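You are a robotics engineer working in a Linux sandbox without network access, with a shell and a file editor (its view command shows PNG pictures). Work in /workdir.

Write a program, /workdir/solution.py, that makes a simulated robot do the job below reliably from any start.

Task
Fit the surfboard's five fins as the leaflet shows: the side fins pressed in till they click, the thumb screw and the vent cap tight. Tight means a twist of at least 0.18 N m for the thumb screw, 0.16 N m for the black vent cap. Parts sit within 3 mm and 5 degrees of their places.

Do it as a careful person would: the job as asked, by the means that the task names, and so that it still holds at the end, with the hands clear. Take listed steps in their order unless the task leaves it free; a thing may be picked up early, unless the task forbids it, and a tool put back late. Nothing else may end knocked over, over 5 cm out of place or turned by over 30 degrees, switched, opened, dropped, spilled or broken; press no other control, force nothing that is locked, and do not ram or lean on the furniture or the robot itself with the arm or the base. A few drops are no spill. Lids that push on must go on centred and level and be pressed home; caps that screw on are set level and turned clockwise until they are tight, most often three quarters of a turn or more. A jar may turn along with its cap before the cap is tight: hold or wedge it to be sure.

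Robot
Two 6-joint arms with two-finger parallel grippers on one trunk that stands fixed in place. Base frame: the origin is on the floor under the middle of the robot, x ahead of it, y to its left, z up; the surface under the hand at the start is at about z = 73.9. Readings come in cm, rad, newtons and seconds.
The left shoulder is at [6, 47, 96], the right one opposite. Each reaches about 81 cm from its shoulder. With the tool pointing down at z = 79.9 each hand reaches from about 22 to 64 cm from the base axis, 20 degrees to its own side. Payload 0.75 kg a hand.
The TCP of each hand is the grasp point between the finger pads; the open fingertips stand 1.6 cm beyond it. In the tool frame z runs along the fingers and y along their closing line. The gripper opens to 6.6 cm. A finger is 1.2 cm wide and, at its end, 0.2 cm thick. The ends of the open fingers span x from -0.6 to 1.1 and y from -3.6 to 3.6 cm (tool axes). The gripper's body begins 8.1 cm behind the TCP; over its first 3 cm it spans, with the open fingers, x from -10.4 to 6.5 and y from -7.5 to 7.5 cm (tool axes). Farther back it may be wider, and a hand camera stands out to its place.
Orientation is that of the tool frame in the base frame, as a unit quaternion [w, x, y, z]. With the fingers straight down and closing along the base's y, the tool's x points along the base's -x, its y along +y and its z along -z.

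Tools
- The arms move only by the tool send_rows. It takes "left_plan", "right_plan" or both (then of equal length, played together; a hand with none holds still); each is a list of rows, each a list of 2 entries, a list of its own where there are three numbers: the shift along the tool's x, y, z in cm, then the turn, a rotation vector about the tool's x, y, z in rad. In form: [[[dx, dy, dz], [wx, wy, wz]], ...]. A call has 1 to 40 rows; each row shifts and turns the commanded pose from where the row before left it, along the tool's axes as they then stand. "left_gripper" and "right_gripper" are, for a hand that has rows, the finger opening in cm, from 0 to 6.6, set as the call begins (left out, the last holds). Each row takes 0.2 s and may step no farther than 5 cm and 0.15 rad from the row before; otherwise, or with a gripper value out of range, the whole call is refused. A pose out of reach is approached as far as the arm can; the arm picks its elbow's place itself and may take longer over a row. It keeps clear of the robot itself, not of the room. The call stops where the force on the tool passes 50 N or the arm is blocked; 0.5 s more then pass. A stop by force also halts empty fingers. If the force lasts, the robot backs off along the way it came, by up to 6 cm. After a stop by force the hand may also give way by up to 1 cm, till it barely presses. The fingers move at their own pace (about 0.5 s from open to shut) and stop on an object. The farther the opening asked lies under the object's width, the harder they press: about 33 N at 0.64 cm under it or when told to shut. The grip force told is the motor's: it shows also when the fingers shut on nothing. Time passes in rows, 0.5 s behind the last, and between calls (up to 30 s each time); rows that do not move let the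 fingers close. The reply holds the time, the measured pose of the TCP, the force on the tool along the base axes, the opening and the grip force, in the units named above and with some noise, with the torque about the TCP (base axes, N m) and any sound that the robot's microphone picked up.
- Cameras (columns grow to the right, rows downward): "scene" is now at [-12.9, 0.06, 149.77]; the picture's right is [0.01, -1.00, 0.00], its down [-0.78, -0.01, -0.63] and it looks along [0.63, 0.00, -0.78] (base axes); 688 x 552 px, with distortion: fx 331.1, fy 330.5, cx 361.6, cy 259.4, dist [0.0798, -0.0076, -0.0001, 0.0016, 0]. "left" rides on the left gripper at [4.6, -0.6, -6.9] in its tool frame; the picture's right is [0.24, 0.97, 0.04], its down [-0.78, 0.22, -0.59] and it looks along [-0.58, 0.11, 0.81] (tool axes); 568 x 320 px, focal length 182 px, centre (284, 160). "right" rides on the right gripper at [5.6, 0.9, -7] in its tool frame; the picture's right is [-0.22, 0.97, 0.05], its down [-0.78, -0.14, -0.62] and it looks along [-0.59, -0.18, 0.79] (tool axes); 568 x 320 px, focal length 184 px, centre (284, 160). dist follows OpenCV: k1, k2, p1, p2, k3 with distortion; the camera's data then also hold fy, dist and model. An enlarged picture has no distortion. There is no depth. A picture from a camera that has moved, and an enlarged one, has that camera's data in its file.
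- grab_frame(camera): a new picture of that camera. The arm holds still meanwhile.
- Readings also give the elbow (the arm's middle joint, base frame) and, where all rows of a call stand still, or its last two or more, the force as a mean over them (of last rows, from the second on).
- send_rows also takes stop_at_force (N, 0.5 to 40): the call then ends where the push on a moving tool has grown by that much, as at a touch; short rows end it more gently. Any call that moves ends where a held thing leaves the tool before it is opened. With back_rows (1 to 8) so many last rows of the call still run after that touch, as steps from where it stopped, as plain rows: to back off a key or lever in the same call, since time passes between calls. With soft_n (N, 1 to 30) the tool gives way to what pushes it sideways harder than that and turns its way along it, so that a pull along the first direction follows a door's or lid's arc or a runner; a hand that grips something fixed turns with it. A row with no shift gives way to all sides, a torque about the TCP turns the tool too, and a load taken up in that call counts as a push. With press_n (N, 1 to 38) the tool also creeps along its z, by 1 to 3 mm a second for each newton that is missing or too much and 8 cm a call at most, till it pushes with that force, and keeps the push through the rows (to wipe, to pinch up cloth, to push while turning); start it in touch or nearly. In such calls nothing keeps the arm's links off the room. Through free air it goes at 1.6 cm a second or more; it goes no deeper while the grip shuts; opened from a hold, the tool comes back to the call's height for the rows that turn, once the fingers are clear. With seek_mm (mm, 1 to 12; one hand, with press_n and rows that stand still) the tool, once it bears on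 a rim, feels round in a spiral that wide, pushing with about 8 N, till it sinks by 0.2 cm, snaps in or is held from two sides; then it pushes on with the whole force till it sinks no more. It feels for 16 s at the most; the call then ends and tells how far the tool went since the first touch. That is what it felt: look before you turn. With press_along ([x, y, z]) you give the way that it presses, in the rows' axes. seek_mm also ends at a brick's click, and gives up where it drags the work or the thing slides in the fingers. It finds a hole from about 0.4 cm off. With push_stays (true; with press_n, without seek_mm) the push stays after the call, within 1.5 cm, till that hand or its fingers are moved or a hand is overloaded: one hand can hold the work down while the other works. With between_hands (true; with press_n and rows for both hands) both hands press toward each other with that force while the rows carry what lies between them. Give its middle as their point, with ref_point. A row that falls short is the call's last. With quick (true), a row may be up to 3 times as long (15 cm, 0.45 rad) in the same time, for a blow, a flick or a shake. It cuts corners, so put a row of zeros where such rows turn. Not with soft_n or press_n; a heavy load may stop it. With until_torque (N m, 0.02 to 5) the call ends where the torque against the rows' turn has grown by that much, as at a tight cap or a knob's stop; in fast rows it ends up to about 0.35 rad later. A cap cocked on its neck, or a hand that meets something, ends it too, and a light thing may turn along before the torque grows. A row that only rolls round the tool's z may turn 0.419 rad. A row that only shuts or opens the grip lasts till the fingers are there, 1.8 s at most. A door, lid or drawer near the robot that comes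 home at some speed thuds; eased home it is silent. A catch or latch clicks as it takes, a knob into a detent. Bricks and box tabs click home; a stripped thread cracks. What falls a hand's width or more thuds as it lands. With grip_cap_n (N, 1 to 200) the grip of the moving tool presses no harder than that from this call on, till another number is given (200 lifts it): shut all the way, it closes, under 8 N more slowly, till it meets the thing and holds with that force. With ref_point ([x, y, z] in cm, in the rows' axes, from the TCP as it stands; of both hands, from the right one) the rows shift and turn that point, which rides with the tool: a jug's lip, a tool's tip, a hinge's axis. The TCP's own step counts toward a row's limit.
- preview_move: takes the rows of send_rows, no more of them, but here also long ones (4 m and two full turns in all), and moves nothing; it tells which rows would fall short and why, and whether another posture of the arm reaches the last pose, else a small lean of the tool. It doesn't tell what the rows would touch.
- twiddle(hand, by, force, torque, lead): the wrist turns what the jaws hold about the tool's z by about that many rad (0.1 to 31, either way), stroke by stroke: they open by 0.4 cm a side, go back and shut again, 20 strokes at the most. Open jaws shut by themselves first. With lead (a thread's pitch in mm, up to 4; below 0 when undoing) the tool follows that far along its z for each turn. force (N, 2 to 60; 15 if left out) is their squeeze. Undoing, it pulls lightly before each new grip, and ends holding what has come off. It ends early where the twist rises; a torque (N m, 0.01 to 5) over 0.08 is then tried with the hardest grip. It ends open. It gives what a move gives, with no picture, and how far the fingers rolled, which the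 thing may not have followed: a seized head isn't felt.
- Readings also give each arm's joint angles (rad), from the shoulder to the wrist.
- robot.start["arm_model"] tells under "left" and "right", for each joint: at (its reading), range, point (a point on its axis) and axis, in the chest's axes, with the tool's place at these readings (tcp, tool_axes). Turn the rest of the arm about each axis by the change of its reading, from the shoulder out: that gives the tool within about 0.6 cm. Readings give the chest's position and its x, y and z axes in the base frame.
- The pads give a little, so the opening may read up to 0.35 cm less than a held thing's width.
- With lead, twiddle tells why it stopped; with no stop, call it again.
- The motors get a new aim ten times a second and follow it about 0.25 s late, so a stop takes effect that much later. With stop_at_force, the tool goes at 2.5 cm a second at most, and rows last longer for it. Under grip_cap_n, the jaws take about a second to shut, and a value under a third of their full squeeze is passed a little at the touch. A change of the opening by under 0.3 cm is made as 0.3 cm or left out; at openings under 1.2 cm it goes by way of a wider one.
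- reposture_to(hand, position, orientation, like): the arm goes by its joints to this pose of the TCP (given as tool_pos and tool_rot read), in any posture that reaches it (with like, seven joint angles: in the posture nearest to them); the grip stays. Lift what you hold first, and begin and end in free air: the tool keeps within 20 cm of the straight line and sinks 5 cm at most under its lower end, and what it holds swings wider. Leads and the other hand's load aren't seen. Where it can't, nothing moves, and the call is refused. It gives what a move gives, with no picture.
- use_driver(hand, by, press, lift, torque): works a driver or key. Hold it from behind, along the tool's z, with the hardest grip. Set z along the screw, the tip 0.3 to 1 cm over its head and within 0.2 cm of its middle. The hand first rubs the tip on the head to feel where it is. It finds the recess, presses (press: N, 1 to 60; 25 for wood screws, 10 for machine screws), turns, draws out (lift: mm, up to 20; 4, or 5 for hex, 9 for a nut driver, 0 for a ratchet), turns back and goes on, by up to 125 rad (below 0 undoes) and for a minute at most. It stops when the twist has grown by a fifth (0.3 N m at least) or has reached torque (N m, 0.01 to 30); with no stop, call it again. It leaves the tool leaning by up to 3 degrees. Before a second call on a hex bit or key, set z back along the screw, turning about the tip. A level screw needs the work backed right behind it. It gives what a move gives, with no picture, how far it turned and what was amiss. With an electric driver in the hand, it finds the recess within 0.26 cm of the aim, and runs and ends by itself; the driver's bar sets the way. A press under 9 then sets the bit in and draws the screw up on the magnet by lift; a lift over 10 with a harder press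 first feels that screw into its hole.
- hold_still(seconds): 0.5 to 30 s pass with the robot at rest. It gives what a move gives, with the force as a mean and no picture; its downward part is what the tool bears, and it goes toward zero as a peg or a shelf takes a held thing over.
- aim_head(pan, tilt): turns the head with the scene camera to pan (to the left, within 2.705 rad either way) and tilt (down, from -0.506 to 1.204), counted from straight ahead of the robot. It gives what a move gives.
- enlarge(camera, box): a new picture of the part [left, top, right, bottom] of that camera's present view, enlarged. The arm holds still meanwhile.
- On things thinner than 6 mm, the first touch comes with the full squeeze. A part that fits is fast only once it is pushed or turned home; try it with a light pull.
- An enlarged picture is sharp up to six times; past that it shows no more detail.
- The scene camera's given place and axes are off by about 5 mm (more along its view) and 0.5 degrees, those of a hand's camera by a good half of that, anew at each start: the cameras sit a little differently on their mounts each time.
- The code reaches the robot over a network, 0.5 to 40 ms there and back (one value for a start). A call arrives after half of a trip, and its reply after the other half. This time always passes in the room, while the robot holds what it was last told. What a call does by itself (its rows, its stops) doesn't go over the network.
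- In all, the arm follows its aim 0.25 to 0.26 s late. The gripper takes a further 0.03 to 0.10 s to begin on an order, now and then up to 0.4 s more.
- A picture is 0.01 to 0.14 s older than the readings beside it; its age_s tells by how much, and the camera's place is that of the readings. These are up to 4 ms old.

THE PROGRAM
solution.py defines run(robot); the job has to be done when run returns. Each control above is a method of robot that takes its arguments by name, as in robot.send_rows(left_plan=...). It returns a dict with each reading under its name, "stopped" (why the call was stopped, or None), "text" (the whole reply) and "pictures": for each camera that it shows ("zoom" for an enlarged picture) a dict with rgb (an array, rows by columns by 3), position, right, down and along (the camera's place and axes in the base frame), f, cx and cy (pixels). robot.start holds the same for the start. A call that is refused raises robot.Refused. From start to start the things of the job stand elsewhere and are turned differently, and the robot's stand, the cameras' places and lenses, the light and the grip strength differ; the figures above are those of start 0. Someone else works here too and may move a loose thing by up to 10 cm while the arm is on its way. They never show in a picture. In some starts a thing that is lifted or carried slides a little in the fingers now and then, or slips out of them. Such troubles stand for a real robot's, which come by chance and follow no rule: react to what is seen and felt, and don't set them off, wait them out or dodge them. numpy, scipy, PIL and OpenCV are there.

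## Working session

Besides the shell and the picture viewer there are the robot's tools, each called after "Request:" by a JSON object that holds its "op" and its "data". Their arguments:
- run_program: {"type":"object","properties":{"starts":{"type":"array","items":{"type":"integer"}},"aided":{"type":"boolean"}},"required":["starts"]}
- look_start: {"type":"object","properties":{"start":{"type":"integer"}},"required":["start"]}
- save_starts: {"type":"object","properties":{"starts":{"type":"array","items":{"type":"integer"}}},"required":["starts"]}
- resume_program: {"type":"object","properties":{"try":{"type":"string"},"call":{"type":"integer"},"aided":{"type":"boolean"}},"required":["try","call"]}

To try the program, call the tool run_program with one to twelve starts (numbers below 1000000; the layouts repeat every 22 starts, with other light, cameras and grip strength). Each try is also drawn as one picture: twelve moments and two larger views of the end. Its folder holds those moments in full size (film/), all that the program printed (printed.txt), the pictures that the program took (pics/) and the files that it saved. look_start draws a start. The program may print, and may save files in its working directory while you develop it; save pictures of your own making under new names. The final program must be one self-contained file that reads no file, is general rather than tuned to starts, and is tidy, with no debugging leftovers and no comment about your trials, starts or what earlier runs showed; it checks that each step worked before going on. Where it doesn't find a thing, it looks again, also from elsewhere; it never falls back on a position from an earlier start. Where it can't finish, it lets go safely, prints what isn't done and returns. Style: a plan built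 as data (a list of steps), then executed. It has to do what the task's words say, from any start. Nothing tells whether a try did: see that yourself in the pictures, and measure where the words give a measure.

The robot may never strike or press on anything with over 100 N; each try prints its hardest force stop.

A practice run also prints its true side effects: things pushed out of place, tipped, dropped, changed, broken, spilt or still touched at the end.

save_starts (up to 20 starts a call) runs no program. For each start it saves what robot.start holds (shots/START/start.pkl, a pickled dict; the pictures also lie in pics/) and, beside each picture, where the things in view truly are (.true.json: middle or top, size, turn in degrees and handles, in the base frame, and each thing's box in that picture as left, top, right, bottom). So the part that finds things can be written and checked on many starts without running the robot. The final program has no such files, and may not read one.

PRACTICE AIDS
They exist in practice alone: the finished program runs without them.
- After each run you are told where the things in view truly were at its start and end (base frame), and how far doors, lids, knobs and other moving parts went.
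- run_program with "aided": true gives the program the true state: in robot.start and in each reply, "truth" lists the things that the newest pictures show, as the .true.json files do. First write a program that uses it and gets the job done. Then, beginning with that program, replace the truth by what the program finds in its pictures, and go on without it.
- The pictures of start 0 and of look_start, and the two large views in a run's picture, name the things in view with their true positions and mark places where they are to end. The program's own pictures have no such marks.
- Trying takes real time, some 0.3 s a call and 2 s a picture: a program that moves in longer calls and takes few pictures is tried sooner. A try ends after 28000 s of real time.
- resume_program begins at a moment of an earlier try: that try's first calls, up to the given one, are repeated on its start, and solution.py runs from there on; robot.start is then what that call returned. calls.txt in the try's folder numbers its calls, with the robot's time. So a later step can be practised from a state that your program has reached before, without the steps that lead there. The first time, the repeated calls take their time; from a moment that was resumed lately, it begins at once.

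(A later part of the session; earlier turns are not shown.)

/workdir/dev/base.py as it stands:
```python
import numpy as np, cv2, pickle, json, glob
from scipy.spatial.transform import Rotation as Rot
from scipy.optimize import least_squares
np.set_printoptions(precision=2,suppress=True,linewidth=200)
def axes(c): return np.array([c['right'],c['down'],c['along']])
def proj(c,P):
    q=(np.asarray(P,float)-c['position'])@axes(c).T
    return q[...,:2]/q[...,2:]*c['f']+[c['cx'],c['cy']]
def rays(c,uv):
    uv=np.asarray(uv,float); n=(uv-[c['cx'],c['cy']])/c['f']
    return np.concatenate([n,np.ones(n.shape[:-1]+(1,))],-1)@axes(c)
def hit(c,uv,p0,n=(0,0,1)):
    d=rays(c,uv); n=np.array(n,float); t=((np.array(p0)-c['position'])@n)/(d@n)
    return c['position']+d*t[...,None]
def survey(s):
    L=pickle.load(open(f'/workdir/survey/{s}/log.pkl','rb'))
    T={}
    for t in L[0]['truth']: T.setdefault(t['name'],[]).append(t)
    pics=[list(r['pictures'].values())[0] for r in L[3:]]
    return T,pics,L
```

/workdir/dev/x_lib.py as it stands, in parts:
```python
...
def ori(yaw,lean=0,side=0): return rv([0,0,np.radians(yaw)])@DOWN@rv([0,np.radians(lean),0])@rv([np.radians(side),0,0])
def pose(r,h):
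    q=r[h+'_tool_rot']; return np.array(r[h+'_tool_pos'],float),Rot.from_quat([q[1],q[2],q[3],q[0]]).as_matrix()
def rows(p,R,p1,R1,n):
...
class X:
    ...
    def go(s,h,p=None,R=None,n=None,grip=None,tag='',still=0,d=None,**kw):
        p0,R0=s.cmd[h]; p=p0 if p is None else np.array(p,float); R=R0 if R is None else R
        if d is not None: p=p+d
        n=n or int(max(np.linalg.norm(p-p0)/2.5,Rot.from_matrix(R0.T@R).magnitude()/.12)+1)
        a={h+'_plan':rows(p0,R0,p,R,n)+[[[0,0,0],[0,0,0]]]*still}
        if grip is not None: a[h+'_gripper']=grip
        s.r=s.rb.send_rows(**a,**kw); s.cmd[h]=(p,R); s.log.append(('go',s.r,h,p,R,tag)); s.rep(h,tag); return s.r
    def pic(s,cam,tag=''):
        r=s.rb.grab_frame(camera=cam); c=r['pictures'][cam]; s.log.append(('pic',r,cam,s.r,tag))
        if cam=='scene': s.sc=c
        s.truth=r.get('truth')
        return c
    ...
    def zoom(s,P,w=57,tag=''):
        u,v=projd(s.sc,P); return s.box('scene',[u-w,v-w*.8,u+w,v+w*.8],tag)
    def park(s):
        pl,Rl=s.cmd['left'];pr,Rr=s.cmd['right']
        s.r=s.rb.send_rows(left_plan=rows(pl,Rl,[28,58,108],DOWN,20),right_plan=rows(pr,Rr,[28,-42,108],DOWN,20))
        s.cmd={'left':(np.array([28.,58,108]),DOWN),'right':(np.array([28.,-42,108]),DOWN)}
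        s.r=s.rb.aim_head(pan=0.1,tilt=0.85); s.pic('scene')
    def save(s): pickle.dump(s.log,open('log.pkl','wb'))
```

View /workdir/pics/a.png

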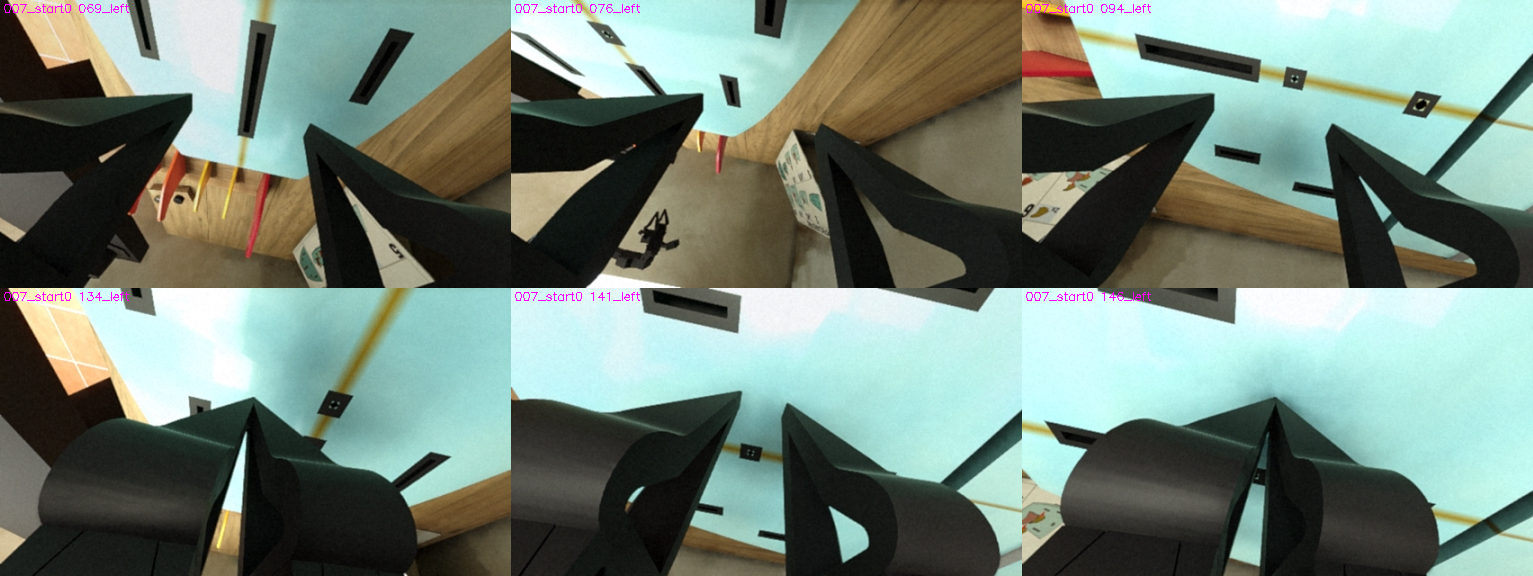

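View /workdir/pics/b.png

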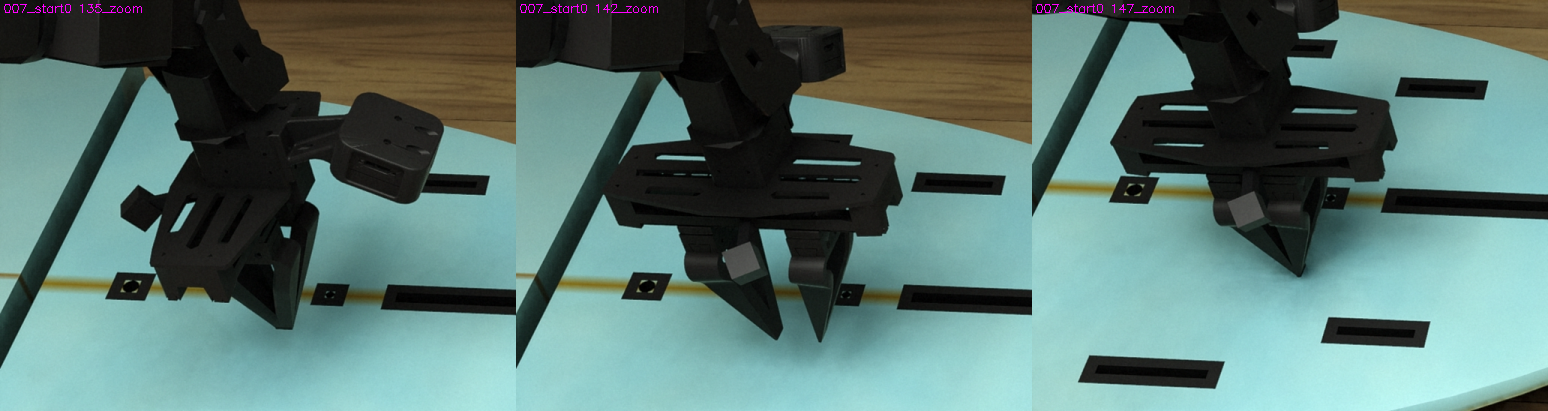

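```bash
cd /workdir/dev; cat > vis0.py <<'E'
from base import *
def rv(v): return Rot.from_rotvec(v).as_matrix()
def T(R=np.eye(3),p=(0,0,0)):
    M=np.eye(4); M[:3,:3]=R; M[:3,3]=p; return M
def tw(v): return T(rv(v[3:6]),v[:3])
def lg(M): return np.r_[M[:3,3],Rot.from_matrix(M[:3,:3]).as_rotvec()]
inv=np.linalg.inv
def ap(M,P): return P@M[:3,:3].T+M[:3,3]
def camT(c):
    u,_,v=np.linalg.svd(axes(c).T); return T(u@v,c['position'])
def toolT(r,h):
    q=r[h+'_tool_rot']; return T(Rot.from_quat([q[1],q[2],q[3],q[0]]).as_matrix(),r[h+'_tool_pos'])
OFF=0.5
def px(c,M,P):
    q=(P-M[:3,3])@M[:3,:3]; return q[...,:2]/np.maximum(q[...,2:],.1)*c['f']+[c['cx']-OFF,c['cy']-OFF]
def samp(im,uv):
    sh=uv.shape[:-1]; u=uv.reshape(-1,sh[-1],2).astype(np.float32)
    o=cv2.remap(im,u[...,0],u[...,1],cv2.INTER_LINEAR,borderMode=cv2.BORDER_CONSTANT,borderValue=(np.nan,)*4)
    return o.reshape(sh+im.shape[2:])
BOX=np.array([[0,0,13.0,2.3],[-10.15,0,2.3,2.0],[-23.85,0,2.8,2.5],[-4.55,11.35,6.55,2.05],[-4.55,-11.35,6.55,2.05],[-17.75,15.2,8.6,2.05],[-17.75,-15.2,8.6,2.05]])
def boxpts(B,step=.3):
    P=[];N=[];K=[]
    for k,((x,y,l,w),(_,_,l0,w0)) in enumerate(zip(B,BOX)):
        for sg in (1,-1):
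            for t in np.linspace(-1,1,int(l0/step))*(1-.6/l0): P.append([x+t*l/2,y+sg*w/2,0]);N.append([0,sg,0]);K.append(k)
            for t in np.linspace(-1,1,int(w0/step))*(1-.6/w0):
                if y==0 and abs(t*w0/2)<.4: continue
                P.append([x+sg*l/2,y+t*w/2,0]);N.append([sg,0,0]);K.append(k)
    return np.array(P),np.array(N,float),np.array(K)
def normals(c,M,P,N):
    u=px(c,M,P); t=px(c,M,P+.01*np.cross([0,0,1],N))-u; n=np.c_[t[:,1],-t[:,0]]; n/=np.linalg.norm(n,axis=1,keepdims=True)+1e-12
    return u,n*np.sign(np.sum(n*(px(c,M,P+.01*N)-u),1))[:,None]
def edges(c,M,P,N,L):
    g=c['rgb'][...,1].astype(np.float32); u,n=normals(c,M,P,N)
    ts=np.arange(-L-3,L+3.1,.5); pr=samp(g,u[:,None]+ts[None,:,None]*n[:,None])
    d=np.nan_to_num(pr[:,8:-4]-pr[:,4:-8]); i=d.argmax(1)+6; a=np.arange(len(u))
    w=pr[a[:,None],i[:,None]+np.arange(-6,7)]; lo=w[:,:2].mean(1); hi=w[:,-2:].mean(1)
    off=ts[i]+2.25-((w[:,2:-2]-lo[:,None])/(hi-lo+1e-6)[:,None]).sum(1)*.5
    out=samp(c['rgb'].astype(np.float32),(u+(ts[i]+3)[:,None]*n)[None])[0]
    ok=(hi>1.7*lo)&(hi>70)&(abs(off-ts[i])<1)&(out[:,1]>out[:,0]*.97)
    return ok,u+np.nan_to_num(off)[:,None]*n,n
def coarse(c,M,P,N):
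    g=cv2.GaussianBlur(c['rgb'][...,1].astype(np.float32),(0,0),1.5); best=(-1,M)
    P=P[::3];N=N[::3]; r=np.radians(np.arange(-7,7.1,.7))
    for rz in np.radians(np.arange(-6,6.1,1.5)):
        W=rv(np.array([[a,b,rz] for a in r for b in r]))
        def f(Q):
            q=((Q-M[:3,3])@M[:3,:3])@W; return samp(g,q[...,:2]/np.maximum(q[...,2:],.1)*c['f']+[c['cx']-OFF,c['cy']-OFF])
        s=np.nan_to_num(f(P+.5*N)-f(P-.5*N)).sum(1); i=s.argmax()
        if s[i]>best[0]: best=(s[i],M@T(W[i]))
    return best[1]
def locate(c,M0,co=True):
    P,N,K=boxpts(BOX); M=coarse(c,M0,P,N) if co else M0
    for L in np.array((6,4,2,1.5))*max(1,c['f']/900):
        ok,e,n=edges(c,M,P,N,round(L*2)/2)
        def res(v): return np.r_[np.sum((px(c,M@tw(v),P[ok])-e[ok])*n[ok],1)+v[6],v[:3]*.1,v[3:6]*3,v[6]]
        o=least_squares(res,np.zeros(7),loss='cauchy',f_scale=max(.3,L/6)); M=M@tw(o.x)
    inl=abs(o.fun[:ok.sum()])<1
    cov=inv(o.jac.T@o.jac)*.3**2
    return dict(M=M,idx=np.where(ok)[0][inl],e=e[ok][inl],n=n[ok][inl],rms=o.fun[:ok.sum()][inl].std(),cov=cov,bias=o.x[6],c=c)
E
cat > cal1.py <<'E'
from vis0 import *
out={}
for s,sc,cx,cy,yaw,tz in [(0,.937,49.7,23,-87.5,73.9),(6,1.057,52.9,16.2,-88.8,75.0),(13,.93,51.9,14.1,-85.3,73.3)]:
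    L=pickle.load(open(f'../runs/007_start{s}/log.pkl','rb'))
    B=T(rv([0,0,np.radians(yaw)]),[cx,cy,tz+7*sc]); obs=[]
    for e in L:
        if e[0]!='pic' or (e[2]=='scene' and e[4]!='board'): continue
        c=list(e[1]['pictures'].values())[0]; M=inv(B)@camT(c); M[:3,3]/=sc
        o=locate(c,M,e[2]!='scene'); o.update(cam=e[2],tag=e[4],r=e[3]); o['c']={k:v for k,v in c.items() if k!='rgb'}; obs.append(o)
        W=o['M'].copy(); W[:3,3]*=sc; W=B@W; C=camT(c)
        if s==0 and (e[4]!='step') or e[2]=='scene' or e[4]=='': print(s,e[2],e[4],len(o['idx']),'%.2f %.2f'%(o['rms'],o['bias']),W[:3,3]-C[:3,3],np.degrees(lg(W@inv(C))[3:]),'sd',np.sqrt(np.diag(o['cov']))[:3].max().round(2))
    out[s]=dict(obs=obs,B=B,sc=sc,tz=tz,model=L[0][1]['arm_model'],chest=L[0][1]['chest position'])
pickle.dump(out,open('cal1.pkl','wb'))
E
time python cal1.py
```

```text
0 scene board 389 0.20 -0.07 [-0.09 -0.27 -0.23] [ 0.14 -0.18  0.11] sd 0.08
0 scene board 219 0.24 0.10 [-0.05 -0.33 -0.13] [ 0.16 -0.11  0.13] sd 0.1
0 scene board 299 0.20 0.12 [-0.06 -0.3  -0.23] [ 0.15 -0.16  0.11] sd 0.04
0 scene board 189 0.15 0.05 [-0.2  -0.13  0.42] [0.01 0.04 0.01] sd 0.1
0 scene board 241 0.14 0.05 [-0.17 -0.    0.02] [ 0.01 -0.11 -0.  ] sd 0.1
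0 left  274 0.16 -0.28 [ 1.54  0.27 -2.02] [-4.32  3.34 -2.24] sd 0.04
0 left  273 0.17 -0.27 [ 1.7   0.18 -2.01] [-4.32  3.37 -2.37] sd 0.04
0 left pose 181 0.15 -0.19 [ 1.65  0.36 -1.97] [-4.15  3.77 -1.94] sd 0.05
0 left pose 63 0.11 -0.15 [ 2.22 -0.94 -1.62] [-4.75  1.34 -2.03] sd 2.82
0 left pose 128 0.13 -0.24 [ 2.05 -0.07 -1.71] [-5.08  0.38 -2.49] sd 0.05
0 left pose 177 0.23 -0.29 [ 2.07 -0.02 -1.85] [-5.28 -0.23 -3.07] sd 0.03
0 left pose 142 0.18 -0.19 [ 1.93  0.21 -2.18] [-5.41  1.2  -3.63] sd 0.04
0 left pose 262 0.16 -0.25 [ 1.97  0.23 -2.24] [-5.24  2.19 -2.22] sd 0.02
0 left pose 292 0.21 -0.31 [ 1.85  0.2  -2.28] [-4.86  2.18 -1.21] sd 0.01
0 left pose 293 0.17 -0.30 [ 1.72  0.11 -2.16] [-4.42  2.68 -1.04] sd 0.02
0 left pose 152 0.19 -0.15 [ 1.95  1.08 -0.66] [-4.88  2.67 -1.55] sd 0.06
0 left pose 269 0.17 -0.40 [ 1.47  0.26 -1.64] [-3.96  3.43 -2.14] sd 0.04
0 left pose 290 0.18 -0.39 [ 1.46  0.37 -1.32] [-3.93  3.2  -2.41] sd 0.05
0 left pose 248 0.18 -0.29 [ 1.44  0.32 -1.34] [-3.88  3.18 -1.68] sd 0.03
0 left pose 219 0.27 -0.23 [ 1.4   0.23 -1.42] [-3.68  2.99 -1.97] sd 0.02
0 left pose 211 0.19 -0.17 [ 1.35  0.06 -1.49] [-3.56  3.38 -2.24] sd 0.04
0 left pose 222 0.25 -0.23 [ 1.4   0.2  -1.42] [-3.64  2.99 -1.58] sd 0.02
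0 left pose 246 0.17 -0.28 [ 1.56  0.3  -1.49] [-3.86  3.14 -1.41] sd 0.03
0 left pose 206 0.15 -0.28 [ 1.7   0.31 -1.82] [-4.13  3.05 -1.52] sd 0.03
0 left pose 209 0.21 -0.21 [ 1.74  0.18 -2.13] [-4.24  3.24 -1.63] sd 0.03
0 left pose 264 0.17 -0.16 [ 1.72  0.04 -2.25] [-4.06  3.55 -1.58] sd 0.02
0 left pose 208 0.21 -0.21 [ 1.76  0.16 -2.11] [-4.24  3.22 -2.  ] sd 0.03
0 left pose 223 0.18 -0.27 [ 1.89  0.55 -2.01] [-3.27  5.72 -2.32] sd 0.12
0 left pose 343 0.22 -0.39 [ 1.77  0.29 -2.1 ] [-4.9   2.71 -2.82] sd 0.05
0 left pose 102 0.27 -0.31 [ 0.8   0.56 -2.27] [-6.26 -3.99 -3.66] sd 0.09
0 left pose 139 0.25 -0.19 [ 1.55 -0.68 -1.97] [-4.86  0.53 -5.1 ] sd 0.05
0 left pose 137 0.28 -0.21 [ 1.37 -1.12 -2.  ] [-4.76  0.55 -5.6 ] sd 0.04
0 left pose 138 0.23 -0.17 [ 1.36 -1.11 -1.96] [-4.74  0.46 -5.61] sd 0.05
0 left pose 138 0.24 -0.18 [ 1.36 -1.11 -1.96] [-4.75  0.45 -5.6 ] sd 0.05
0 left shut 56 0.15 0.38 [ 0.55  0.06 -1.99] [-3.35  1.86  0.38] sd 0.09
0 left shut 49 0.46 -1.06 [5.54 2.65 0.17] [-7.67 18.7  -3.64] sd 0.09
0 left half 60 0.33 1.05 [-0.56  0.95 -1.76] [-6.45 -6.07 -0.56] sd 0.07
0 left touch 37 0.24 0.00 [-0.84  0.   -4.2 ] [ -7.03 -18.32  -2.12] sd 0.1
6 scene board 387 0.17 0.00 [ 0.45  0.14 -0.08] [-0.04  0.14  0.  ] sd 0.06
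6 scene board 231 0.15 0.17 [ 0.4   0.3  -0.22] [-0.11  0.07 -0.06] sd 0.04
6 scene board 186 0.23 0.22 [ 0.46  0.16 -0.11] [-0.04  0.15 -0.01] sd 0.07
6 scene board 296 0.17 0.15 [ 0.43  0.12 -0.01] [-0.05  0.17  0.  ] sd 0.05
6 scene board 264 0.20 0.16 [ 0.43  0.17 -0.17] [-0.05  0.1  -0.01] sd 0.06
6 left  329 0.22 -0.42 [ 1.54  0.51 -1.5 ] [2.25 2.74 0.16] sd 0.03
6 left  332 0.22 -0.41 [ 1.52  0.5  -1.5 ] [2.31 2.74 0.19] sd 0.03
13 scene board 383 0.20 0.16 [ 0.31  0.45 -0.28] [-0.15 -0.01 -0.17] sd 0.07
13 scene board 300 0.18 0.26 [ 0.31  0.57 -0.3 ] [-0.22 -0.02 -0.22] sd 0.04
13 scene board 145 0.25 0.36 [ 0.32  0.38 -0.21] [-0.14  0.03 -0.16] sd 0.09
13 scene board 232 0.12 0.19 [ 0.31  0.3  -0.29] [-0.12 -0.02 -0.11] sd 0.09
13 scene board 138 0.19 0.19 [ 0.13  0.93 -0.15] [-0.37 -0.03 -0.37] sd 0.11
13 left  304 0.27 -0.42 [ 1.04  0.87 -1.55] [ 1.75 -3.1  -1.89] sd 0.08
13 left  325 0.25 -0.41 [ 1.03  0.88 -1.57] [ 1.72 -3.17 -1.88] sd 0.07
real	0m11.862s
user	0m11.882s
sys	0m0.136s
```

```bash
cd /workdir/dev; cat > kin0.py <<'E'
from vis0 import *
J=[0,1,3,4,5,6]
class Kin:
    def __init__(s,m,chest):
        s.at=np.array(m['at'])[J]; s.pt=np.array(m['point'])[J]+chest; a=np.array(m['axis'])[J]; s.ax=a/np.linalg.norm(a,axis=1,keepdims=True)
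        u,_,v=np.linalg.svd(np.array(m['tool_axes']).T); s.T0=T(u@v,np.array(m['tcp'])+chest); s.range=np.array(m['range'])[J]
    def fk(s,q):
        M=np.eye(4); P=[];A=[]; Rs=rv(s.ax*(q-s.at)[:,None])
        for i in range(6):
            P.append(ap(M,s.pt[i]));A.append(M[:3,:3]@s.ax[i]); M=M@T(Rs[i],s.pt[i]-Rs[i]@s.pt[i])
        return M@s.T0,np.array(P),np.array(A)
    def ik(s,G,q):
        q=np.array(q,float)
        for _ in range(30):
            M,P,A=s.fk(q); e=np.r_[G[:3,3]-M[:3,3],20*lg(G@inv(M))[3:]]
            Jm=np.r_[np.cross(A,M[:3,3]-P).T,20*A.T]; q+=np.linalg.solve(Jm.T@Jm+.5*np.eye(6),Jm.T@e)
        return q
    def torque(s,q):
        M,P,A=s.fk(q); cs=[(1,.8,P[1]+.7*(P[2]-P[1])),(2,.32,P[2]+.35*(P[4]-P[2])),(3,.41,P[2]+.85*(P[4]-P[2])),(4,.12,P[4]+.23*(M[:3,3]-P[4])),(5,.6,P[4]+.58*(M[:3,3]-P[4])-M[:3,0]*1)]
        return np.array([sum(np.cross(c-P[j],[0,0,-.0981*m])@A[j] for k,m,c in cs if k>=j) for j in range(6)])
E
cat > cal2.py <<'E'
from kin0 import *
import sys
D=pickle.load(open('cal1.pkl','rb'))
for s,d in D.items():
    K=Kin(d['model']['left'],np.array(d['chest']))
    H=[o for o in d['obs'] if o['cam']=='left' and len(o['idx'])>120]; S=[o for o in d['obs'] if o['cam']=='scene'][0]
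    for o in H:
        o['q']=np.array(o['r']['left_joint angles'])[J]; o['T']=toolT(o['r'],'left'); o['tau']=K.torque(o['q']); o['E']=inv(o['T'])@camT(o['c']); o['fix']=inv(K.fk(o['q'])[0])@o['T']
    print(s,'fk err',np.abs([lg(o['fix']) for o in H]).max(0),'eye sd',np.std([lg(inv(H[0]['E'])@o['E']) for o in H],0)*[1,1,1,57,57,57])
    def W(v,M):
        M=M.copy(); M[:3,3]*=d['sc']*(1+v[4]); return T(p=v[:3])@d['B']@T(rv([0,0,v[3]]))@M
    def dq(v,o): return v[5:11]+v[17:23]*o['tau']+v[23:29]*np.tanh(o['tau']/.02)
    def err(v,o): return lg(inv(K.fk(o['q']+dq(v,o))[0]@o['fix']@o['E']@tw(v[11:17]))@W(v,o['M']))
    HH=[o for o in H if o['tag']!='step']
    def res(v):
        return np.r_[np.concatenate([err(v,o)/[.1,.1,.1,.005,.005,.005] for o in HH]),lg(inv(camT(S['c']))@W(v,S['M']))/[.3,.3,.5,.005,.005,.005],v[4]/.002,v[5:11]/.04,v[11:14]/.15,v[14:17]/.003,v[17:23]/.05,v[23:29]/.02]
    o=least_squares(res,np.zeros(29),loss='soft_l1'); v=o.x
    print('board',v[:5],'h',(d['B'][2,3]+v[2]-d['tz'])/d['sc'],'off',np.degrees(v[5:11]),'eye',v[11:14],np.degrees(v[14:17]),'\n flex',np.degrees(v[17:23]),'play',np.degrees(v[23:29]))
    print(' rms',np.std([err(v,o) for o in HH],0)*[1,1,1,57,57,57])
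    if s==int(sys.argv[1]):
      for i,o in enumerate(H):
        if o['tag']=='step' and i%3: continue
        qt=K.ik(W(v,o['M'])@inv(o['fix']@o['E']@tw(v[11:17])),o['q'])
        print(o['tag'],o['q'],np.degrees(qt-o['q']).round(1),o['tau'][1:],len(o['idx']))
E
python cal2.py 6 | sed 's/  */ /g'
```

```text
0 fk err [0.08 0.08 0.08 0. 0. 0. ] eye sd [0.02 0.02 0.02 0.04 0.04 0.04]
board [-1.95 -1.05 1.99 0. -0. ] h 9.128564647704506 off [-0.1 0.34 1.07 4.85 3.04 -3.03] eye [ 0.03 -0.19 0.17] [-0.19 -0.08 -0.04] 
 flex [ 0. 0.01 -0.85 -0.06 -0.11 0.02] play [-0. 0.08 0.25 -0.09 0. 0.13]
 rms [0.2 0.2 0.47 0.21 0.3 0.35]
6 fk err [0.06 0.11 0.1 0. 0. 0. ] eye sd [0.02 0.02 0.02 0.05 0.05 0.07]
board [-1.99 0.34 1.61 0. -0. ] h 8.524162231288521 off [ 0.2 1.11 0.27 -1.43 3.14 1.04] eye [-0.22 -0.42 -0.27] [-0.13 -0.32 -0.11] 
 flex [-0. -0.04 -0.42 0.26 -1.14 -0.01] play [ 0. 0.26 0.07 0.04 0.14 -0.07]
 rms [0.15 0.15 0.09 0.09 0.09 0.22]
 [ 0.36 0.2 1.52 0.02 1.43 -1.2 ] [ 0.1 0.9 -0.7 -1.4 3. 0.8] [ 5.77 3.46 -0.07 0.02 0. ] 329
 [ 0.36 0.2 1.52 0.02 1.43 -1.21] [ 0.1 0.9 -0.7 -1.5 3. 0.9] [ 5.77 3.46 -0.07 0.02 0. ] 332
step [ 0.36 0.21 1.5 0.02 1.43 -1.21] [ 0.2 1. -0.8 -1.4 3. 0.9] [ 5.82 3.46 -0.07 0.02 0. ] 323
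step [ 0.36 0.22 1.49 0.02 1.43 -1.22] [ 0.2 0.9 -0.7 -1.4 3. 0.9] [ 5.89 3.46 -0.07 0.02 0. ] 316
step [ 0.36 0.22 1.5 0.02 1.43 -1.22] [ 0.1 1. -0.8 -1.4 3. 0.8] [ 5.88 3.45 -0.07 0.01 0. ] 322
step [ 0.35 0.22 1.51 0.02 1.43 -1.22] [ 0.2 1.1 -0.9 -1.4 3. 0.9] [ 5.87 3.44 -0.07 0.01 0. ] 326
step [ 0.35 0.22 1.51 0.02 1.43 -1.22] [ 0.2 1. -0.8 -1.5 3. 0.9] [ 5.87 3.44 -0.07 0.01 0. ] 327
step [ 0.36 0.22 1.51 0.02 1.43 -1.22] [ 0.1 1. -0.8 -1.4 3. 0.8] [ 5.87 3.44 -0.07 0.01 0. ] 328
step [ 0.36 0.22 1.5 0.02 1.44 -1.22] [ 0.2 1. -0.7 -1.4 2.9 0.9] [ 5.87 3.45 -0.07 0.01 0. ] 326
step [ 0.36 0.22 1.5 0.02 1.44 -1.22] [ 0.1 0.9 -0.8 -1.4 3. 0.8] [ 5.88 3.45 -0.07 0.01 0. ] 325
pose [ 0.46 0.51 1.31 0.02 1.33 -1.12] [ 0.3 1.2 -1.4 -1.5 3.4 1. ] [ 7.31 3.39 -0.06 0.02 0. ] 213
pose [ 0.27 0.45 1.53 0.57 1.1 -1.55] [ 0.3 1.2 -1.3 -1.6 3.3 1.3] [ 6.92 3.28 -0.37 -0.01 0. ] 216
pose [ 0.13 0.66 1.15 0.55 1.3 -1.57] [ 0.3 1.7 -2.4 -1.7 3.9 1.8] [ 7.99 3.43 -0.41 -0. 0. ] 219
pose [-0.02 0.89 0.79 0.54 1.49 -1.64] [ 0.4 2.4 -4.1 -1.7 4.6 2.3] [ 8.78 3.44 -0.43 -0.04 0. ] 177
pose [ 0.06 0.97 0.56 0.28 1.59 -1.5 ] [ 0.2 1.4 -1.9 -1.4 3.7 1.4] [ 9.03 3.48 -0.26 0.01 0. ] 159
pose [ 0.09 0.67 1.08 0.02 1.42 -1.49] [ 0.4 1.7 -2.6 -1.4 3.8 1.1] [ 7.99 3.4 -0.07 -0.02 0. ] 260
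pose [ 0.04 0.4 1.6 0.02 1.17 -1.54] [ 0.3 1.3 -1.4 -1.5 3.2 1.1] [ 6.52 3.15 -0.07 -0.02 0. ] 244
pose [ 0.2 0.08 1.97 0.02 1.1 -1.38] [ 0.2 1.1 -0.6 -1.6 2.8 1. ] [ 4.74 3.08 -0.06 -0. 0. ] 276
pose [ 0.21 0.06 2.1 0.64 0.98 -1.72] [ 0.2 1.1 -0.5 -1.4 2.8 0.9] [ 4.5 2.98 -0.35 -0.07 0. ] 170
pose [ 0.46 0.07 1.68 0.01 1.38 -0.33] [ 0.1 0.9 -0.5 -1.4 2.8 0.8] [ 5.09 3.48 -0.03 0.06 0. ] 300
pose [0.36 0.2 1.51 0.01 1.43 0.35] [ 0.2 1. -0.9 -1.4 3.1 0.9] [5.83 3.49 0.01 0.05 0. ] 297
pose [0.33 0.41 1.46 0.01 1.27 0.32] [ 0.2 1.3 -1.6 -1.3 3.7 0.9] [6.82 3.36 0.01 0.05 0. ] 196
pose [0.33 0.42 1.45 0.02 1.26 1.1 ] [ 0.2 1.2 -1.3 -1.4 3.3 1. ] [6.84 3.34 0.04 0.03 0. ] 182
pose [0.36 0.42 1.36 0.02 1.36 1.93] [ 0.2 1.2 -1.3 -1.3 3.2 1. ] [ 6.87 3.37 0.04 -0.02 -0. ] 195
pose [0.33 0.42 1.45 0.02 1.27 1.11] [ 0.2 1.2 -1.3 -1.4 3.4 1. ] [6.85 3.35 0.04 0.03 0. ] 183
pose [0.33 0.42 1.45 0.02 1.27 0.32] [ 0.1 1.3 -1.5 -1.3 3.5 0.8] [6.88 3.37 0.01 0.06 0. ] 198
pose [ 0.33 0.42 1.45 0.02 1.26 -0.46] [ 0.3 1.3 -1.4 -1.5 3.4 1.1] [ 6.87 3.37 -0.04 0.05 0. ] 193
pose [ 0.33 0.42 1.45 0.02 1.26 -1.25] [ 0.2 1.1 -1.2 -1.5 3.2 1. ] [ 6.84 3.33 -0.06 0.02 0. ] 270
pose [ 0.33 0.42 1.45 0.02 1.26 -1.95] [ 0.3 1.2 -1.3 -1.5 3.2 1. ] [ 6.8 3.29 -0.06 -0.02 -0. ] 221
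pose [ 0.33 0.42 1.45 0.02 1.27 -1.25] [ 0.2 1.1 -1.1 -1.5 3.2 1. ] [ 6.84 3.33 -0.06 0.02 0. ] 268
pose [ 0.71 0.58 0.96 -0.26 1.82 -0.9 ] [ 0.2 1.1 -1.3 -1.6 3.3 0.7] [ 7.57 3.35 0.14 -0.12 0. ] 317
pose [ 0.17 0.14 1.46 0.01 1.56 -1.4 ] [ 0.1 0.9 -0.6 -1.5 2.8 0.8] [ 5.44 3.47 -0.07 -0. 0. ] 336
pose [ 0. 0.97 0.6 0.36 1.59 -1.57] [ 0.2 1.9 -2.9 -1.5 4.2 1.6] [ 9. 3.47 -0.32 -0.01 0. ] 180
pose [ 0. 1.09 0.36 0.36 1.7 -1.52] [-0.1 -1.5 4. -1.6 0.9 0.4] [ 9.22 3.44 -0.31 0.01 0. ] 177
pose [ 0. 1.13 0.27 0.37 1.74 -1.51] [-0.1 -4.2 9.3 -1.8 -1.6 -0.6] [ 9.28 3.42 -0.31 0.01 0. ] 173
pose [ 0. 1.13 0.27 0.37 1.74 -1.51] [-0.1 -4.1 9.2 -1.8 -1.5 -0.6] [ 9.28 3.42 -0.31 0.01 0. ] 174
pose [ 0. 1.13 0.27 0.37 1.74 -1.51] [-0.1 -4.3 9.6 -1.7 -1.7 -0.6] [ 9.28 3.42 -0.31 0.02 0. ] 174
shut [0.37 0.26 1.87 0.02 1.02 0.35] [ 0.2 1.1 -0.8 -1.4 3. 1. ] [5.65 2.98 0.01 0.04 0. ] 260
half [0.37 0.26 1.87 0.01 1.02 0.36] [ 0.1 1. -0.8 -1.4 3. 0.9] [5.65 2.97 0.01 0.04 0. ] 225
touch [0.36 0.28 1.89 0.02 0.97 0.36] [ 0.2 1.1 -0.8 -1.4 3.1 1. ] [5.7 2.92 0.01 0.06 0. ] 240
13 fk err [0.09 0.06 0.08 0. 0. 0. ] eye sd [0.02 0.02 0.02 0.04 0.05 0.05]
board [-0.61 -0.66 1.81 0. -0.01] h 8.946221344218284 off [ 1.14 -0.26 0.55 -2.92 -2.12 -0.37] eye [ 0.11 -0.3 -0.07] [-0.05 -0.03 -0.03] 
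 flex [-0. 0.04 -0.21 0.39 0.67 -0.02] play [ 0. -0.07 0.13 -0.07 -0.07 -0.15]
 rms [0.05 0.27 0.19 0.87 0.28 0.62]
```

```bash
cd /workdir/dev; sed -i 's#v\[4\]/.002#v[4]/.05#; s#print(.board.,v\[:5\]#print("board",v[:4],"%.4f"%v[4]#' cal2.py; python cal2.py 13 | sed 's/  */ /g' | grep -v ^step
```

```text
0 fk err [0.08 0.08 0.08 0. 0. 0. ] eye sd [0.02 0.02 0.02 0.04 0.04 0.04]
board [-1.95 -1.03 2. 0. ] -0.0020 h 9.131269803961247 off [-0.1 0.38 0.9 4.85 3.02 -3.04] eye [ 0.03 -0.19 0.18] [-0.19 -0.08 -0.04] 
 flex [ 0. 0. -0.79 -0.06 -0.11 0.02] play [-0. 0.09 0.21 -0.08 0. 0.13]
 rms [0.21 0.2 0.47 0.21 0.3 0.35]
6 fk err [0.06 0.11 0.1 0. 0. 0. ] eye sd [0.02 0.02 0.02 0.05 0.05 0.07]
board [-1.98 0.37 1.58 0. ] -0.0079 h 8.498302987694904 off [ 0.22 1.25 -0.14 -1.43 3.12 1.05] eye [-0.22 -0.43 -0.21] [-0.13 -0.32 -0.11] 
 flex [-0. -0.05 -0.28 0.28 -1.14 -0.01] play [-0. 0.28 -0.04 0.03 0.14 -0.06]
 rms [0.16 0.16 0.08 0.09 0.09 0.22]
13 fk err [0.09 0.06 0.08 0. 0. 0. ] eye sd [0.02 0.02 0.02 0.04 0.05 0.05]
board [-0.6 -0.64 1.82 0. ] -0.0106 h 8.953888907291566 off [ 1.16 -0.16 0.28 -2.93 -2.12 -0.36] eye [ 0.11 -0.3 -0.04] [-0.05 -0.03 -0.02] 
 flex [-0. 0.03 -0.13 0.37 0.71 -0.02] play [-0. -0.04 0.07 -0.07 -0.07 -0.16]
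 rms [0.05 0.27 0.19 0.86 0.28 0.61]
 [ 0.36 0.2 1.51 0.01 1.43 -1.2 ] [ 1.1 -0.2 0.2 -2.9 -2.3 -0.3] [ 5.77 3.46 -0.06 0.02 0. ] 304
 [ 0.36 0.2 1.51 0.01 1.43 -1.21] [ 1.1 -0.2 0.3 -2.8 -2.4 -0.3] [ 5.77 3.46 -0.06 0.02 0. ] 325
pose [ 0.46 0.5 1.31 0.01 1.33 -1.11] [ 1.1 -0. -0. -2.8 -2.1 -0.4] [ 7.28 3.4 -0.06 0.02 0. ] 260
pose [ 0.27 0.45 1.52 0.57 1.11 -1.55] [ 1.2 0.1 -0.3 -3.2 -1.9 -0.2] [ 6.92 3.29 -0.37 -0. 0. ] 264
pose [ 0.13 0.66 1.14 0.55 1.31 -1.57] [ 1.2 0.2 -0.3 -3. -1.8 -0.2] [ 7.99 3.44 -0.41 -0. 0. ] 266
pose [-0.02 0.89 0.78 0.54 1.5 -1.63] [ 1.2 0.4 -0.8 -3.1 -1.6 -0.2] [ 8.8 3.45 -0.43 -0.03 0. ] 221
pose [ 0.06 0.98 0.53 0.29 1.61 -1.49] [ 1.1 0.3 -0.6 -3. -1.7 -0.4] [ 9.06 3.48 -0.26 0.02 0. ] 205
pose [ 0.09 0.67 1.08 0.02 1.42 -1.49] [ 1.3 0.5 -1.1 -3. -1.3 -0.3] [ 7.98 3.41 -0.07 -0.01 0. ] 233
pose [ 0.04 0.4 1.59 0.02 1.17 -1.53] [ 1.2 0.1 -0.2 -2.9 -2. -0.4] [ 6.54 3.16 -0.07 -0.01 0. ] 242
pose [ 0.19 0.08 1.97 0.02 1.1 -1.39] [ 1.3 -0.1 0. -3. -2.2 -0.2] [ 4.73 3.09 -0.06 0. 0. ] 291
pose [ 0.21 0.06 2.09 0.64 0.98 -1.72] [ 1.2 -0. -0. -3.2 -2.1 -0.2] [ 4.52 3. -0.35 -0.06 0. ] 282
pose [ 0.46 0.07 1.68 0.01 1.38 -0.33] [ 1.2 -0.1 0.2 -2.9 -2.4 -0.3] [ 5.08 3.48 -0.03 0.06 0. ] 297
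pose [0.37 0.2 1.52 0.01 1.42 0.36] [ 1.1 0.1 -0.3 -2.9 -1.9 -0.5] [5.81 3.5 0.01 0.06 0. ] 237
pose [0.33 0.41 1.46 0.01 1.27 0.33] [ 1.2 0.1 -0.1 -3.1 -2.1 -0.3] [6.82 3.37 0.01 0.05 0. ] 207
pose [0.33 0.42 1.45 0.01 1.27 1.1 ] [ 1.2 0.1 -0.3 -3.1 -2. -0.3] [6.84 3.35 0.04 0.03 0. ] 134
pose [0.36 0.42 1.35 0.01 1.37 1.93] [ 1.3 -0.1 -0. -3.2 -2.1 -0.2] [ 6.88 3.38 0.04 -0.02 -0. ] 201
pose [0.33 0.42 1.44 0.01 1.28 1.11] [ 1.3 0. -0.2 -3.2 -2. -0.2] [6.86 3.37 0.04 0.03 0. ] 141
pose [0.33 0.42 1.45 0.01 1.26 0.32] [ 1. -0.1 0.2 -2.8 -2.6 -0.6] [6.87 3.38 0.01 0.06 0. ] 207
pose [ 0.33 0.42 1.45 0.02 1.27 -0.47] [ 1.2 0.1 -0.1 -2.9 -2.1 -0.4] [ 6.87 3.38 -0.04 0.06 0. ] 175
pose [ 0.33 0.42 1.45 0.02 1.27 -1.24] [ 1.1 -0. -0. -2.9 -2.1 -0.4] [ 6.84 3.34 -0.06 0.02 0. ] 315
pose [ 0.33 0.42 1.44 0.01 1.27 -1.95] [ 1.2 0.1 -0.3 -2.9 -1.8 -0.4] [ 6.81 3.3 -0.06 -0.02 -0. ] 271
pose [ 0.33 0.42 1.44 0.02 1.27 -1.25] [ 1.1 -0. -0.1 -2.8 -2.1 -0.4] [ 6.85 3.35 -0.06 0.02 -0. ] 308
pose [ 0.72 0.58 0.94 -0.26 1.83 -0.91] [ 1.1 -0. -0. -2.7 -2.2 -0.4] [ 7.59 3.35 0.14 -0.12 0. ] 365
pose [ 0.17 0.13 1.45 0.01 1.56 -1.41] [ 1.4 0.1 -0.3 -3.1 -1.8 -0.1] [ 5.43 3.48 -0.07 0. 0. ] 312
pose [ 0.01 0.98 0.56 0.36 1.6 -1.56] [ 1.1 0.4 -0.9 -3. -1.6 -0.4] [ 9.04 3.47 -0.32 0. 0. ] 212
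pose [ 0.01 1.13 0.27 0.36 1.73 -1.51] [ 0.6 -8.4 18.5 -0.9 -14.3 -4.9] [ 9.27 3.42 -0.31 0.02 0. ] 138
pose [ 0.01 1.13 0.27 0.36 1.74 -1.51] [ 0.6 -8.2 18.4 -0.7 -14.3 -4.9] [ 9.27 3.42 -0.31 0.02 0. ] 133
pose [ 0. 1.15 0.23 0.37 1.75 -1.5 ] [ 1. -8.6 18.8 -0.9 -14.7 -4.9] [ 9.29 3.41 -0.31 0.02 0. ] 133
shut [ 0.37 0.27 1.86 0.01 1.02 -1.21] [ 1.2 0. -0.1 -2.9 -2. -0.3] [ 5.67 2.95 -0.05 0.01 0. ] 164
shut [0.37 0.26 1.87 0.01 1.02 0.36] [ 1.1 -0. -0. -2.9 -2.2 -0.3] [5.65 2.98 0.01 0.05 0. ] 234
half [0.37 0.26 1.87 0.01 1.02 0.36] [ 1.2 -0. -0. -3. -2.1 -0.3] [5.65 2.98 0.01 0.05 0. ] 241
touch [0.37 0.34 1.92 0.01 0.87 0.36] [ 1.1 -0. -0. -2.8 -2.1 -0.5] [5.83 2.75 0.01 0.06 0. ] 210
```

```bash
cd /workdir/dev; cat > fr1.py <<'E'
from kin0 import *
for s in (0,6,13):
    L=pickle.load(open(f'../runs/007_start{s}/log.pkl','rb'))
    K=Kin(L[0][1]['arm_model']['left'],np.array(L[0][1]['chest position'])); last=None; A=[]
    for i,e in enumerate(L):
        if e[0]!='go': continue
        if e[5]=='reach': break
        q0=np.array(e[1]['left_joint angles'])[J]; q=K.ik(toolT(e[1],'left'),q0); qc=K.ik(T(e[4],e[3]),q0)
        if last is not None:
            A.append([q-last,qc-q,q-q0])
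            if s==6 and (e[5]=='step' or len(A)<40): print(e[5],((q-last)*1e3).round().astype(int),((qc-q)*1e3).round().astype(int))
        last=q
    A=np.array(A)*1e3
    for j in range(6):
        up=A[:,0,j]>20;dn=A[:,0,j]<-20
        print(s,j,'up %.1f+-%.1f down %.1f+-%.1f'%(A[up,1,j].mean(),A[up,1,j].std(),A[dn,1,j].mean(),A[dn,1,j].std()),'ik-read %.1f+-%.1f'%(A[:,2,j].mean(),A[:,2,j].std()))
E
python fr1.py | sed 's/  */ /g'
```

```text
0 0 up 4.7+-2.2 down 0.8+-2.1 ik-read 0.0+-0.8
0 1 up 7.6+-5.0 down -22.3+-8.2 ik-read -0.1+-0.8
0 2 up 9.5+-3.8 down -17.0+-10.6 ik-read -0.6+-1.1
0 3 up -2.2+-3.3 down -15.2+-4.2 ik-read 0.4+-0.9
0 4 up 6.9+-8.0 down -6.0+-5.1 ik-read 0.5+-1.1
0 5 up 5.7+-3.8 down 2.0+-2.9 ik-read 0.3+-1.1
zero [ 0 1 -2 -1 2 -5] [ 6 12 -20 -18 4 3]
zero [0 0 0 0 0 0] [ 6 12 -20 -18 4 3]
zero [0 0 0 0 0 0] [ 6 12 -20 -18 4 3]
step [ 0 6 -11 0 1 -2] [ 5 11 -15 -18 4 4]
step [ 0 1 -2 -1 -2 -1] [ 3 15 -20 -17 8 4]
step [-2 8 -7 -1 1 -1] [ 3 12 -20 -16 9 4]
step [-1 4 -6 0 1 -2] [ 3 12 -21 -16 10 5]
step [ 0 2 -2 0 0 0] [ 5 6 -12 -16 8 7]
step [0 0 0 0 0 0] [ 6 1 -5 -16 6 8]
step [ 0 0 2 1 1 -1] [ 8 -4 0 -17 3 10]
step [0 1 5 1 1 1] [ 9 -9 1 -18 0 11]
step [ 0 -1 4 -1 -1 2] [ 6 -10 0 -18 0 5]
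step [ 1 2 1 -2 1 1] [ 2 -13 1 -16 -1 1]
step [-5 -1 6 1 -2 -5] [ 4 -14 -2 -17 0 3]
step [-3 0 0 0 0 -3] [ 3 -16 0 -17 -1 3]
step [0 0 0 0 0 0] [ 7 -14 -2 -17 0 6]
step [0 0 0 0 0 0] [ 10 -12 -5 -17 1 9]
step [ 3 1 -1 0 0 3] [ 10 -11 -6 -17 1 9]
step [ 3 -1 2 0 -1 0] [ 10 -9 -10 -17 2 13]
step [ 0 0 -1 0 0 0] [ 10 -10 -14 -17 7 13]
step [ 0 0 -7 0 7 0] [ 11 -11 -11 -17 5 13]
step [-1 0 -2 2 3 2] [ 11 -11 -13 -19 7 11]
step [ 2 0 -6 -2 5 -1] [ 10 -11 -12 -17 7 12]
step [0 0 0 0 0 0] [ 10 -11 -8 -17 2 12]
step [-1 0 0 1 -2 -1] [ 10 -10 -4 -18 -1 13]
step [ 0 -1 3 0 -7 0] [ 10 -9 -3 -18 1 12]
step [ 0 1 2 0 -4 1] [ 10 -9 -1 -18 0 11]
pose [ 100 292 -196 0 -101 97] [ 7 8 -13 -18 -1 11]
pose [-190 -60 229 557 -229 -430] [ -1 -22 2 -3 -3 -1]
pose [-133 208 -383 -23 196 -23] [ 0 7 -23 -14 12 4]
pose [-154 235 -364 -9 192 -64] [ 3 3 -19 -18 8 4]
pose [ 83 82 -225 -259 106 139] [ 4 0 -13 -23 2 2]
pose [ 28 -305 516 -260 -172 12] [ 6 -34 13 -24 -9 10]
pose [ -45 -272 522 -5 -253 -49] [ 1 -25 4 -20 -6 9]
pose [ 155 -316 373 1 -69 151] [ 4 -15 1 -21 -2 16]
pose [ 8 -23 125 620 -123 -336] [ 8 -4 -5 -10 -6 8]
pose [ 249 16 -417 -626 402 1388] [ 7 12 -14 -14 7 10]
pose [ -95 127 -167 0 46 682] [ 5 8 -14 -13 5 17]
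pose [ -33 213 -47 0 -161 -27] [ -1 12 -22 -13 4 5]
6 0 up 5.2+-2.5 down 1.9+-3.6 ik-read -0.3+-0.7
6 1 up 7.5+-4.0 down -18.5+-10.0 ik-read 1.1+-0.9
6 2 up 0.3+-7.3 down -17.2+-4.0 ik-read -1.4+-1.5
6 3 up -8.8+-3.5 down -17.9+-4.6 ik-read 0.3+-0.8
6 4 up 8.2+-4.6 down -0.8+-5.5 ik-read 0.3+-1.2
6 5 up 10.1+-4.7 down 5.5+-2.6 ik-read -0.1+-1.2
13 0 up 4.0+-3.2 down 0.3+-4.2 ik-read 0.2+-0.6
13 1 up 5.0+-9.0 down -17.5+-10.1 ik-read 0.3+-0.8
13 2 up 6.3+-5.4 down -7.3+-12.4 ik-read 0.5+-1.2
13 3 up -7.0+-3.0 down -17.2+-5.8 ik-read 0.3+-0.9
13 4 up 1.8+-7.8 down -2.2+-4.1 ik-read -0.0+-1.1
13 5 up 8.5+-5.1 down 4.0+-4.0 ik-read 0.3+-1.0
```

```bash
cd /workdir; cat dev/x_lib.py - > solution.py <<'E'
def run(robot):
    x=X(robot); x.park(); x.zoom([52,27,80],100,'board')
    TT=robot.start['truth']; T={t['name']:t for t in TT}
    H='right'
    for p,yaw,lean in [([35,-5,105],45,0),([40,0,102],90,-10),([45,0,105],90,-25),([35,3,104],90,0),([35,3,108],120,0),([38,0,108],60,0),([33,5,108],0,0),([33,5,108],-45,20),([38,10,110],-90,60)]:
        x.go(H,p,ori(yaw,lean),tag='pose'); x.pic(H,'pose'); x.p('   q',x.r['right_joint angles'])
    for t in (TT[0],TT[4],TT[2]):
        c=np.array(t['centre']); a=np.radians(t['yaw']); ex=np.array([np.cos(a),np.sin(a),0])
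        g=c+ex*(t['size'][0]/2-2.2)+[0,0,t['size'][2]/2-1.5]; R=ori(t['yaw'],50)
        x.go(H,g+[0,0,14]-R[:,2]*5,R,grip=4.5); x.go(H,g-R[:,2]*5); x.pic(H,'pre'); x.go(H,g,n=6); x.pic(H,'at'); x.zoom(c,57,'at')
        x.go(H,grip=0,n=4); x.pic(H,'held'); x.go(H,d=[0,0,5],n=12,tag='lift'); x.go(H,d=[0,0,10]); 
        x.go(H,[25,0,118],ori(-90,50)@np.eye(3),tag='show'); x.zoom([25,5,112],80,'fin'); x.p(x.truth)
        x.go(H,[25,-3,118],rv([0,.7,0])@ori(-90,50),tag='show'); x.zoom([21,2,114],90,'fin'); x.p([u for u in x.truth if u['centre'][2]>95]); x.pic(H,'held')
        x.go(H,[25,-3,118],rv([0,-.6,0])@ori(-90,50),tag='show'); x.zoom([28,2,114],80,'fin')
        x.go(H,[25,-3,118],ori(-150,50),tag='show'); x.zoom([29,0,112],80,'fin')
        x.go(H,g+[0,0,15],R); x.go(H,g+[0,0,3],R); x.go(H,g,n=10,tag='back'); x.go(H,grip=4.5,n=3); x.go(H,g-R[:,2]*5); x.go(H,d=[0,0,14])
    t=T['screw holder']; c=np.array(t['centre']); R=ori(t['yaw']+90)
    x.go(H,c+[0,0,25],R,grip=6.6); x.go(H,c+[0,0,8]); x.pic(H); x.go(H,c+[0,0,1.5],n=10,stop_at_force=20); x.pic(H); x.go(H,grip=0,n=4); x.pic(H); x.zoom(c)
    x.go(H,d=[0,0,5],n=12,tag='lift',stop_at_force=25); x.pic(H); x.zoom(c)
    x.save()
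E
```

```text
(no output)
```

Request:
{"op": "run_program", "data": {"starts": [3], "aided": true}}

```text
start 3: the program ran to its end; ended at 124 s after 108 calls; force stops 0; side effects: none; picture: runs/008_start3/film.png
truly, at the start (base frame, cm): red centre fin middle [59.4, -8.5, 82.2], turned -94.0 degrees; orange fin middle [34.5, -8.8, 81.2], turned -94.0 degrees; orange fin middle [40.6, -9.2, 81.2], turned -94.0 degrees; yellow fin middle [46.6, -9.4, 79.8], turned -94.0 degrees; yellow fin middle [52.7, -9.8, 79.8], turned -94.0 degrees; thumb screw middle [32.6, -23.1, 76.3], turned -63.0 degrees; black vent cap middle [38.5, -24.4, 76.3], turned -124.0 degrees; screw holder middle [35.6, -23.7, 74.9], turned -102.0 degrees; fin holder middle [46.7, -8.4, 75.0], turned -94.0 degrees
truly, at the end (base frame, cm): red centre fin middle [59.4, -8.5, 82.2], turned -94.0 degrees; orange fin middle [34.5, -8.8, 81.2], turned -94.0 degrees; orange fin middle [40.6, -9.2, 81.2], turned -94.0 degrees; yellow fin middle [46.6, -9.4, 79.8], turned -94.0 degrees; yellow fin middle [52.7, -9.8, 79.8], turned -94.0 degrees; thumb screw middle [32.6, -23.1, 76.3], turned -63.0 degrees; black vent cap middle [38.5, -24.4, 76.3], turned -124.0 degrees
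```

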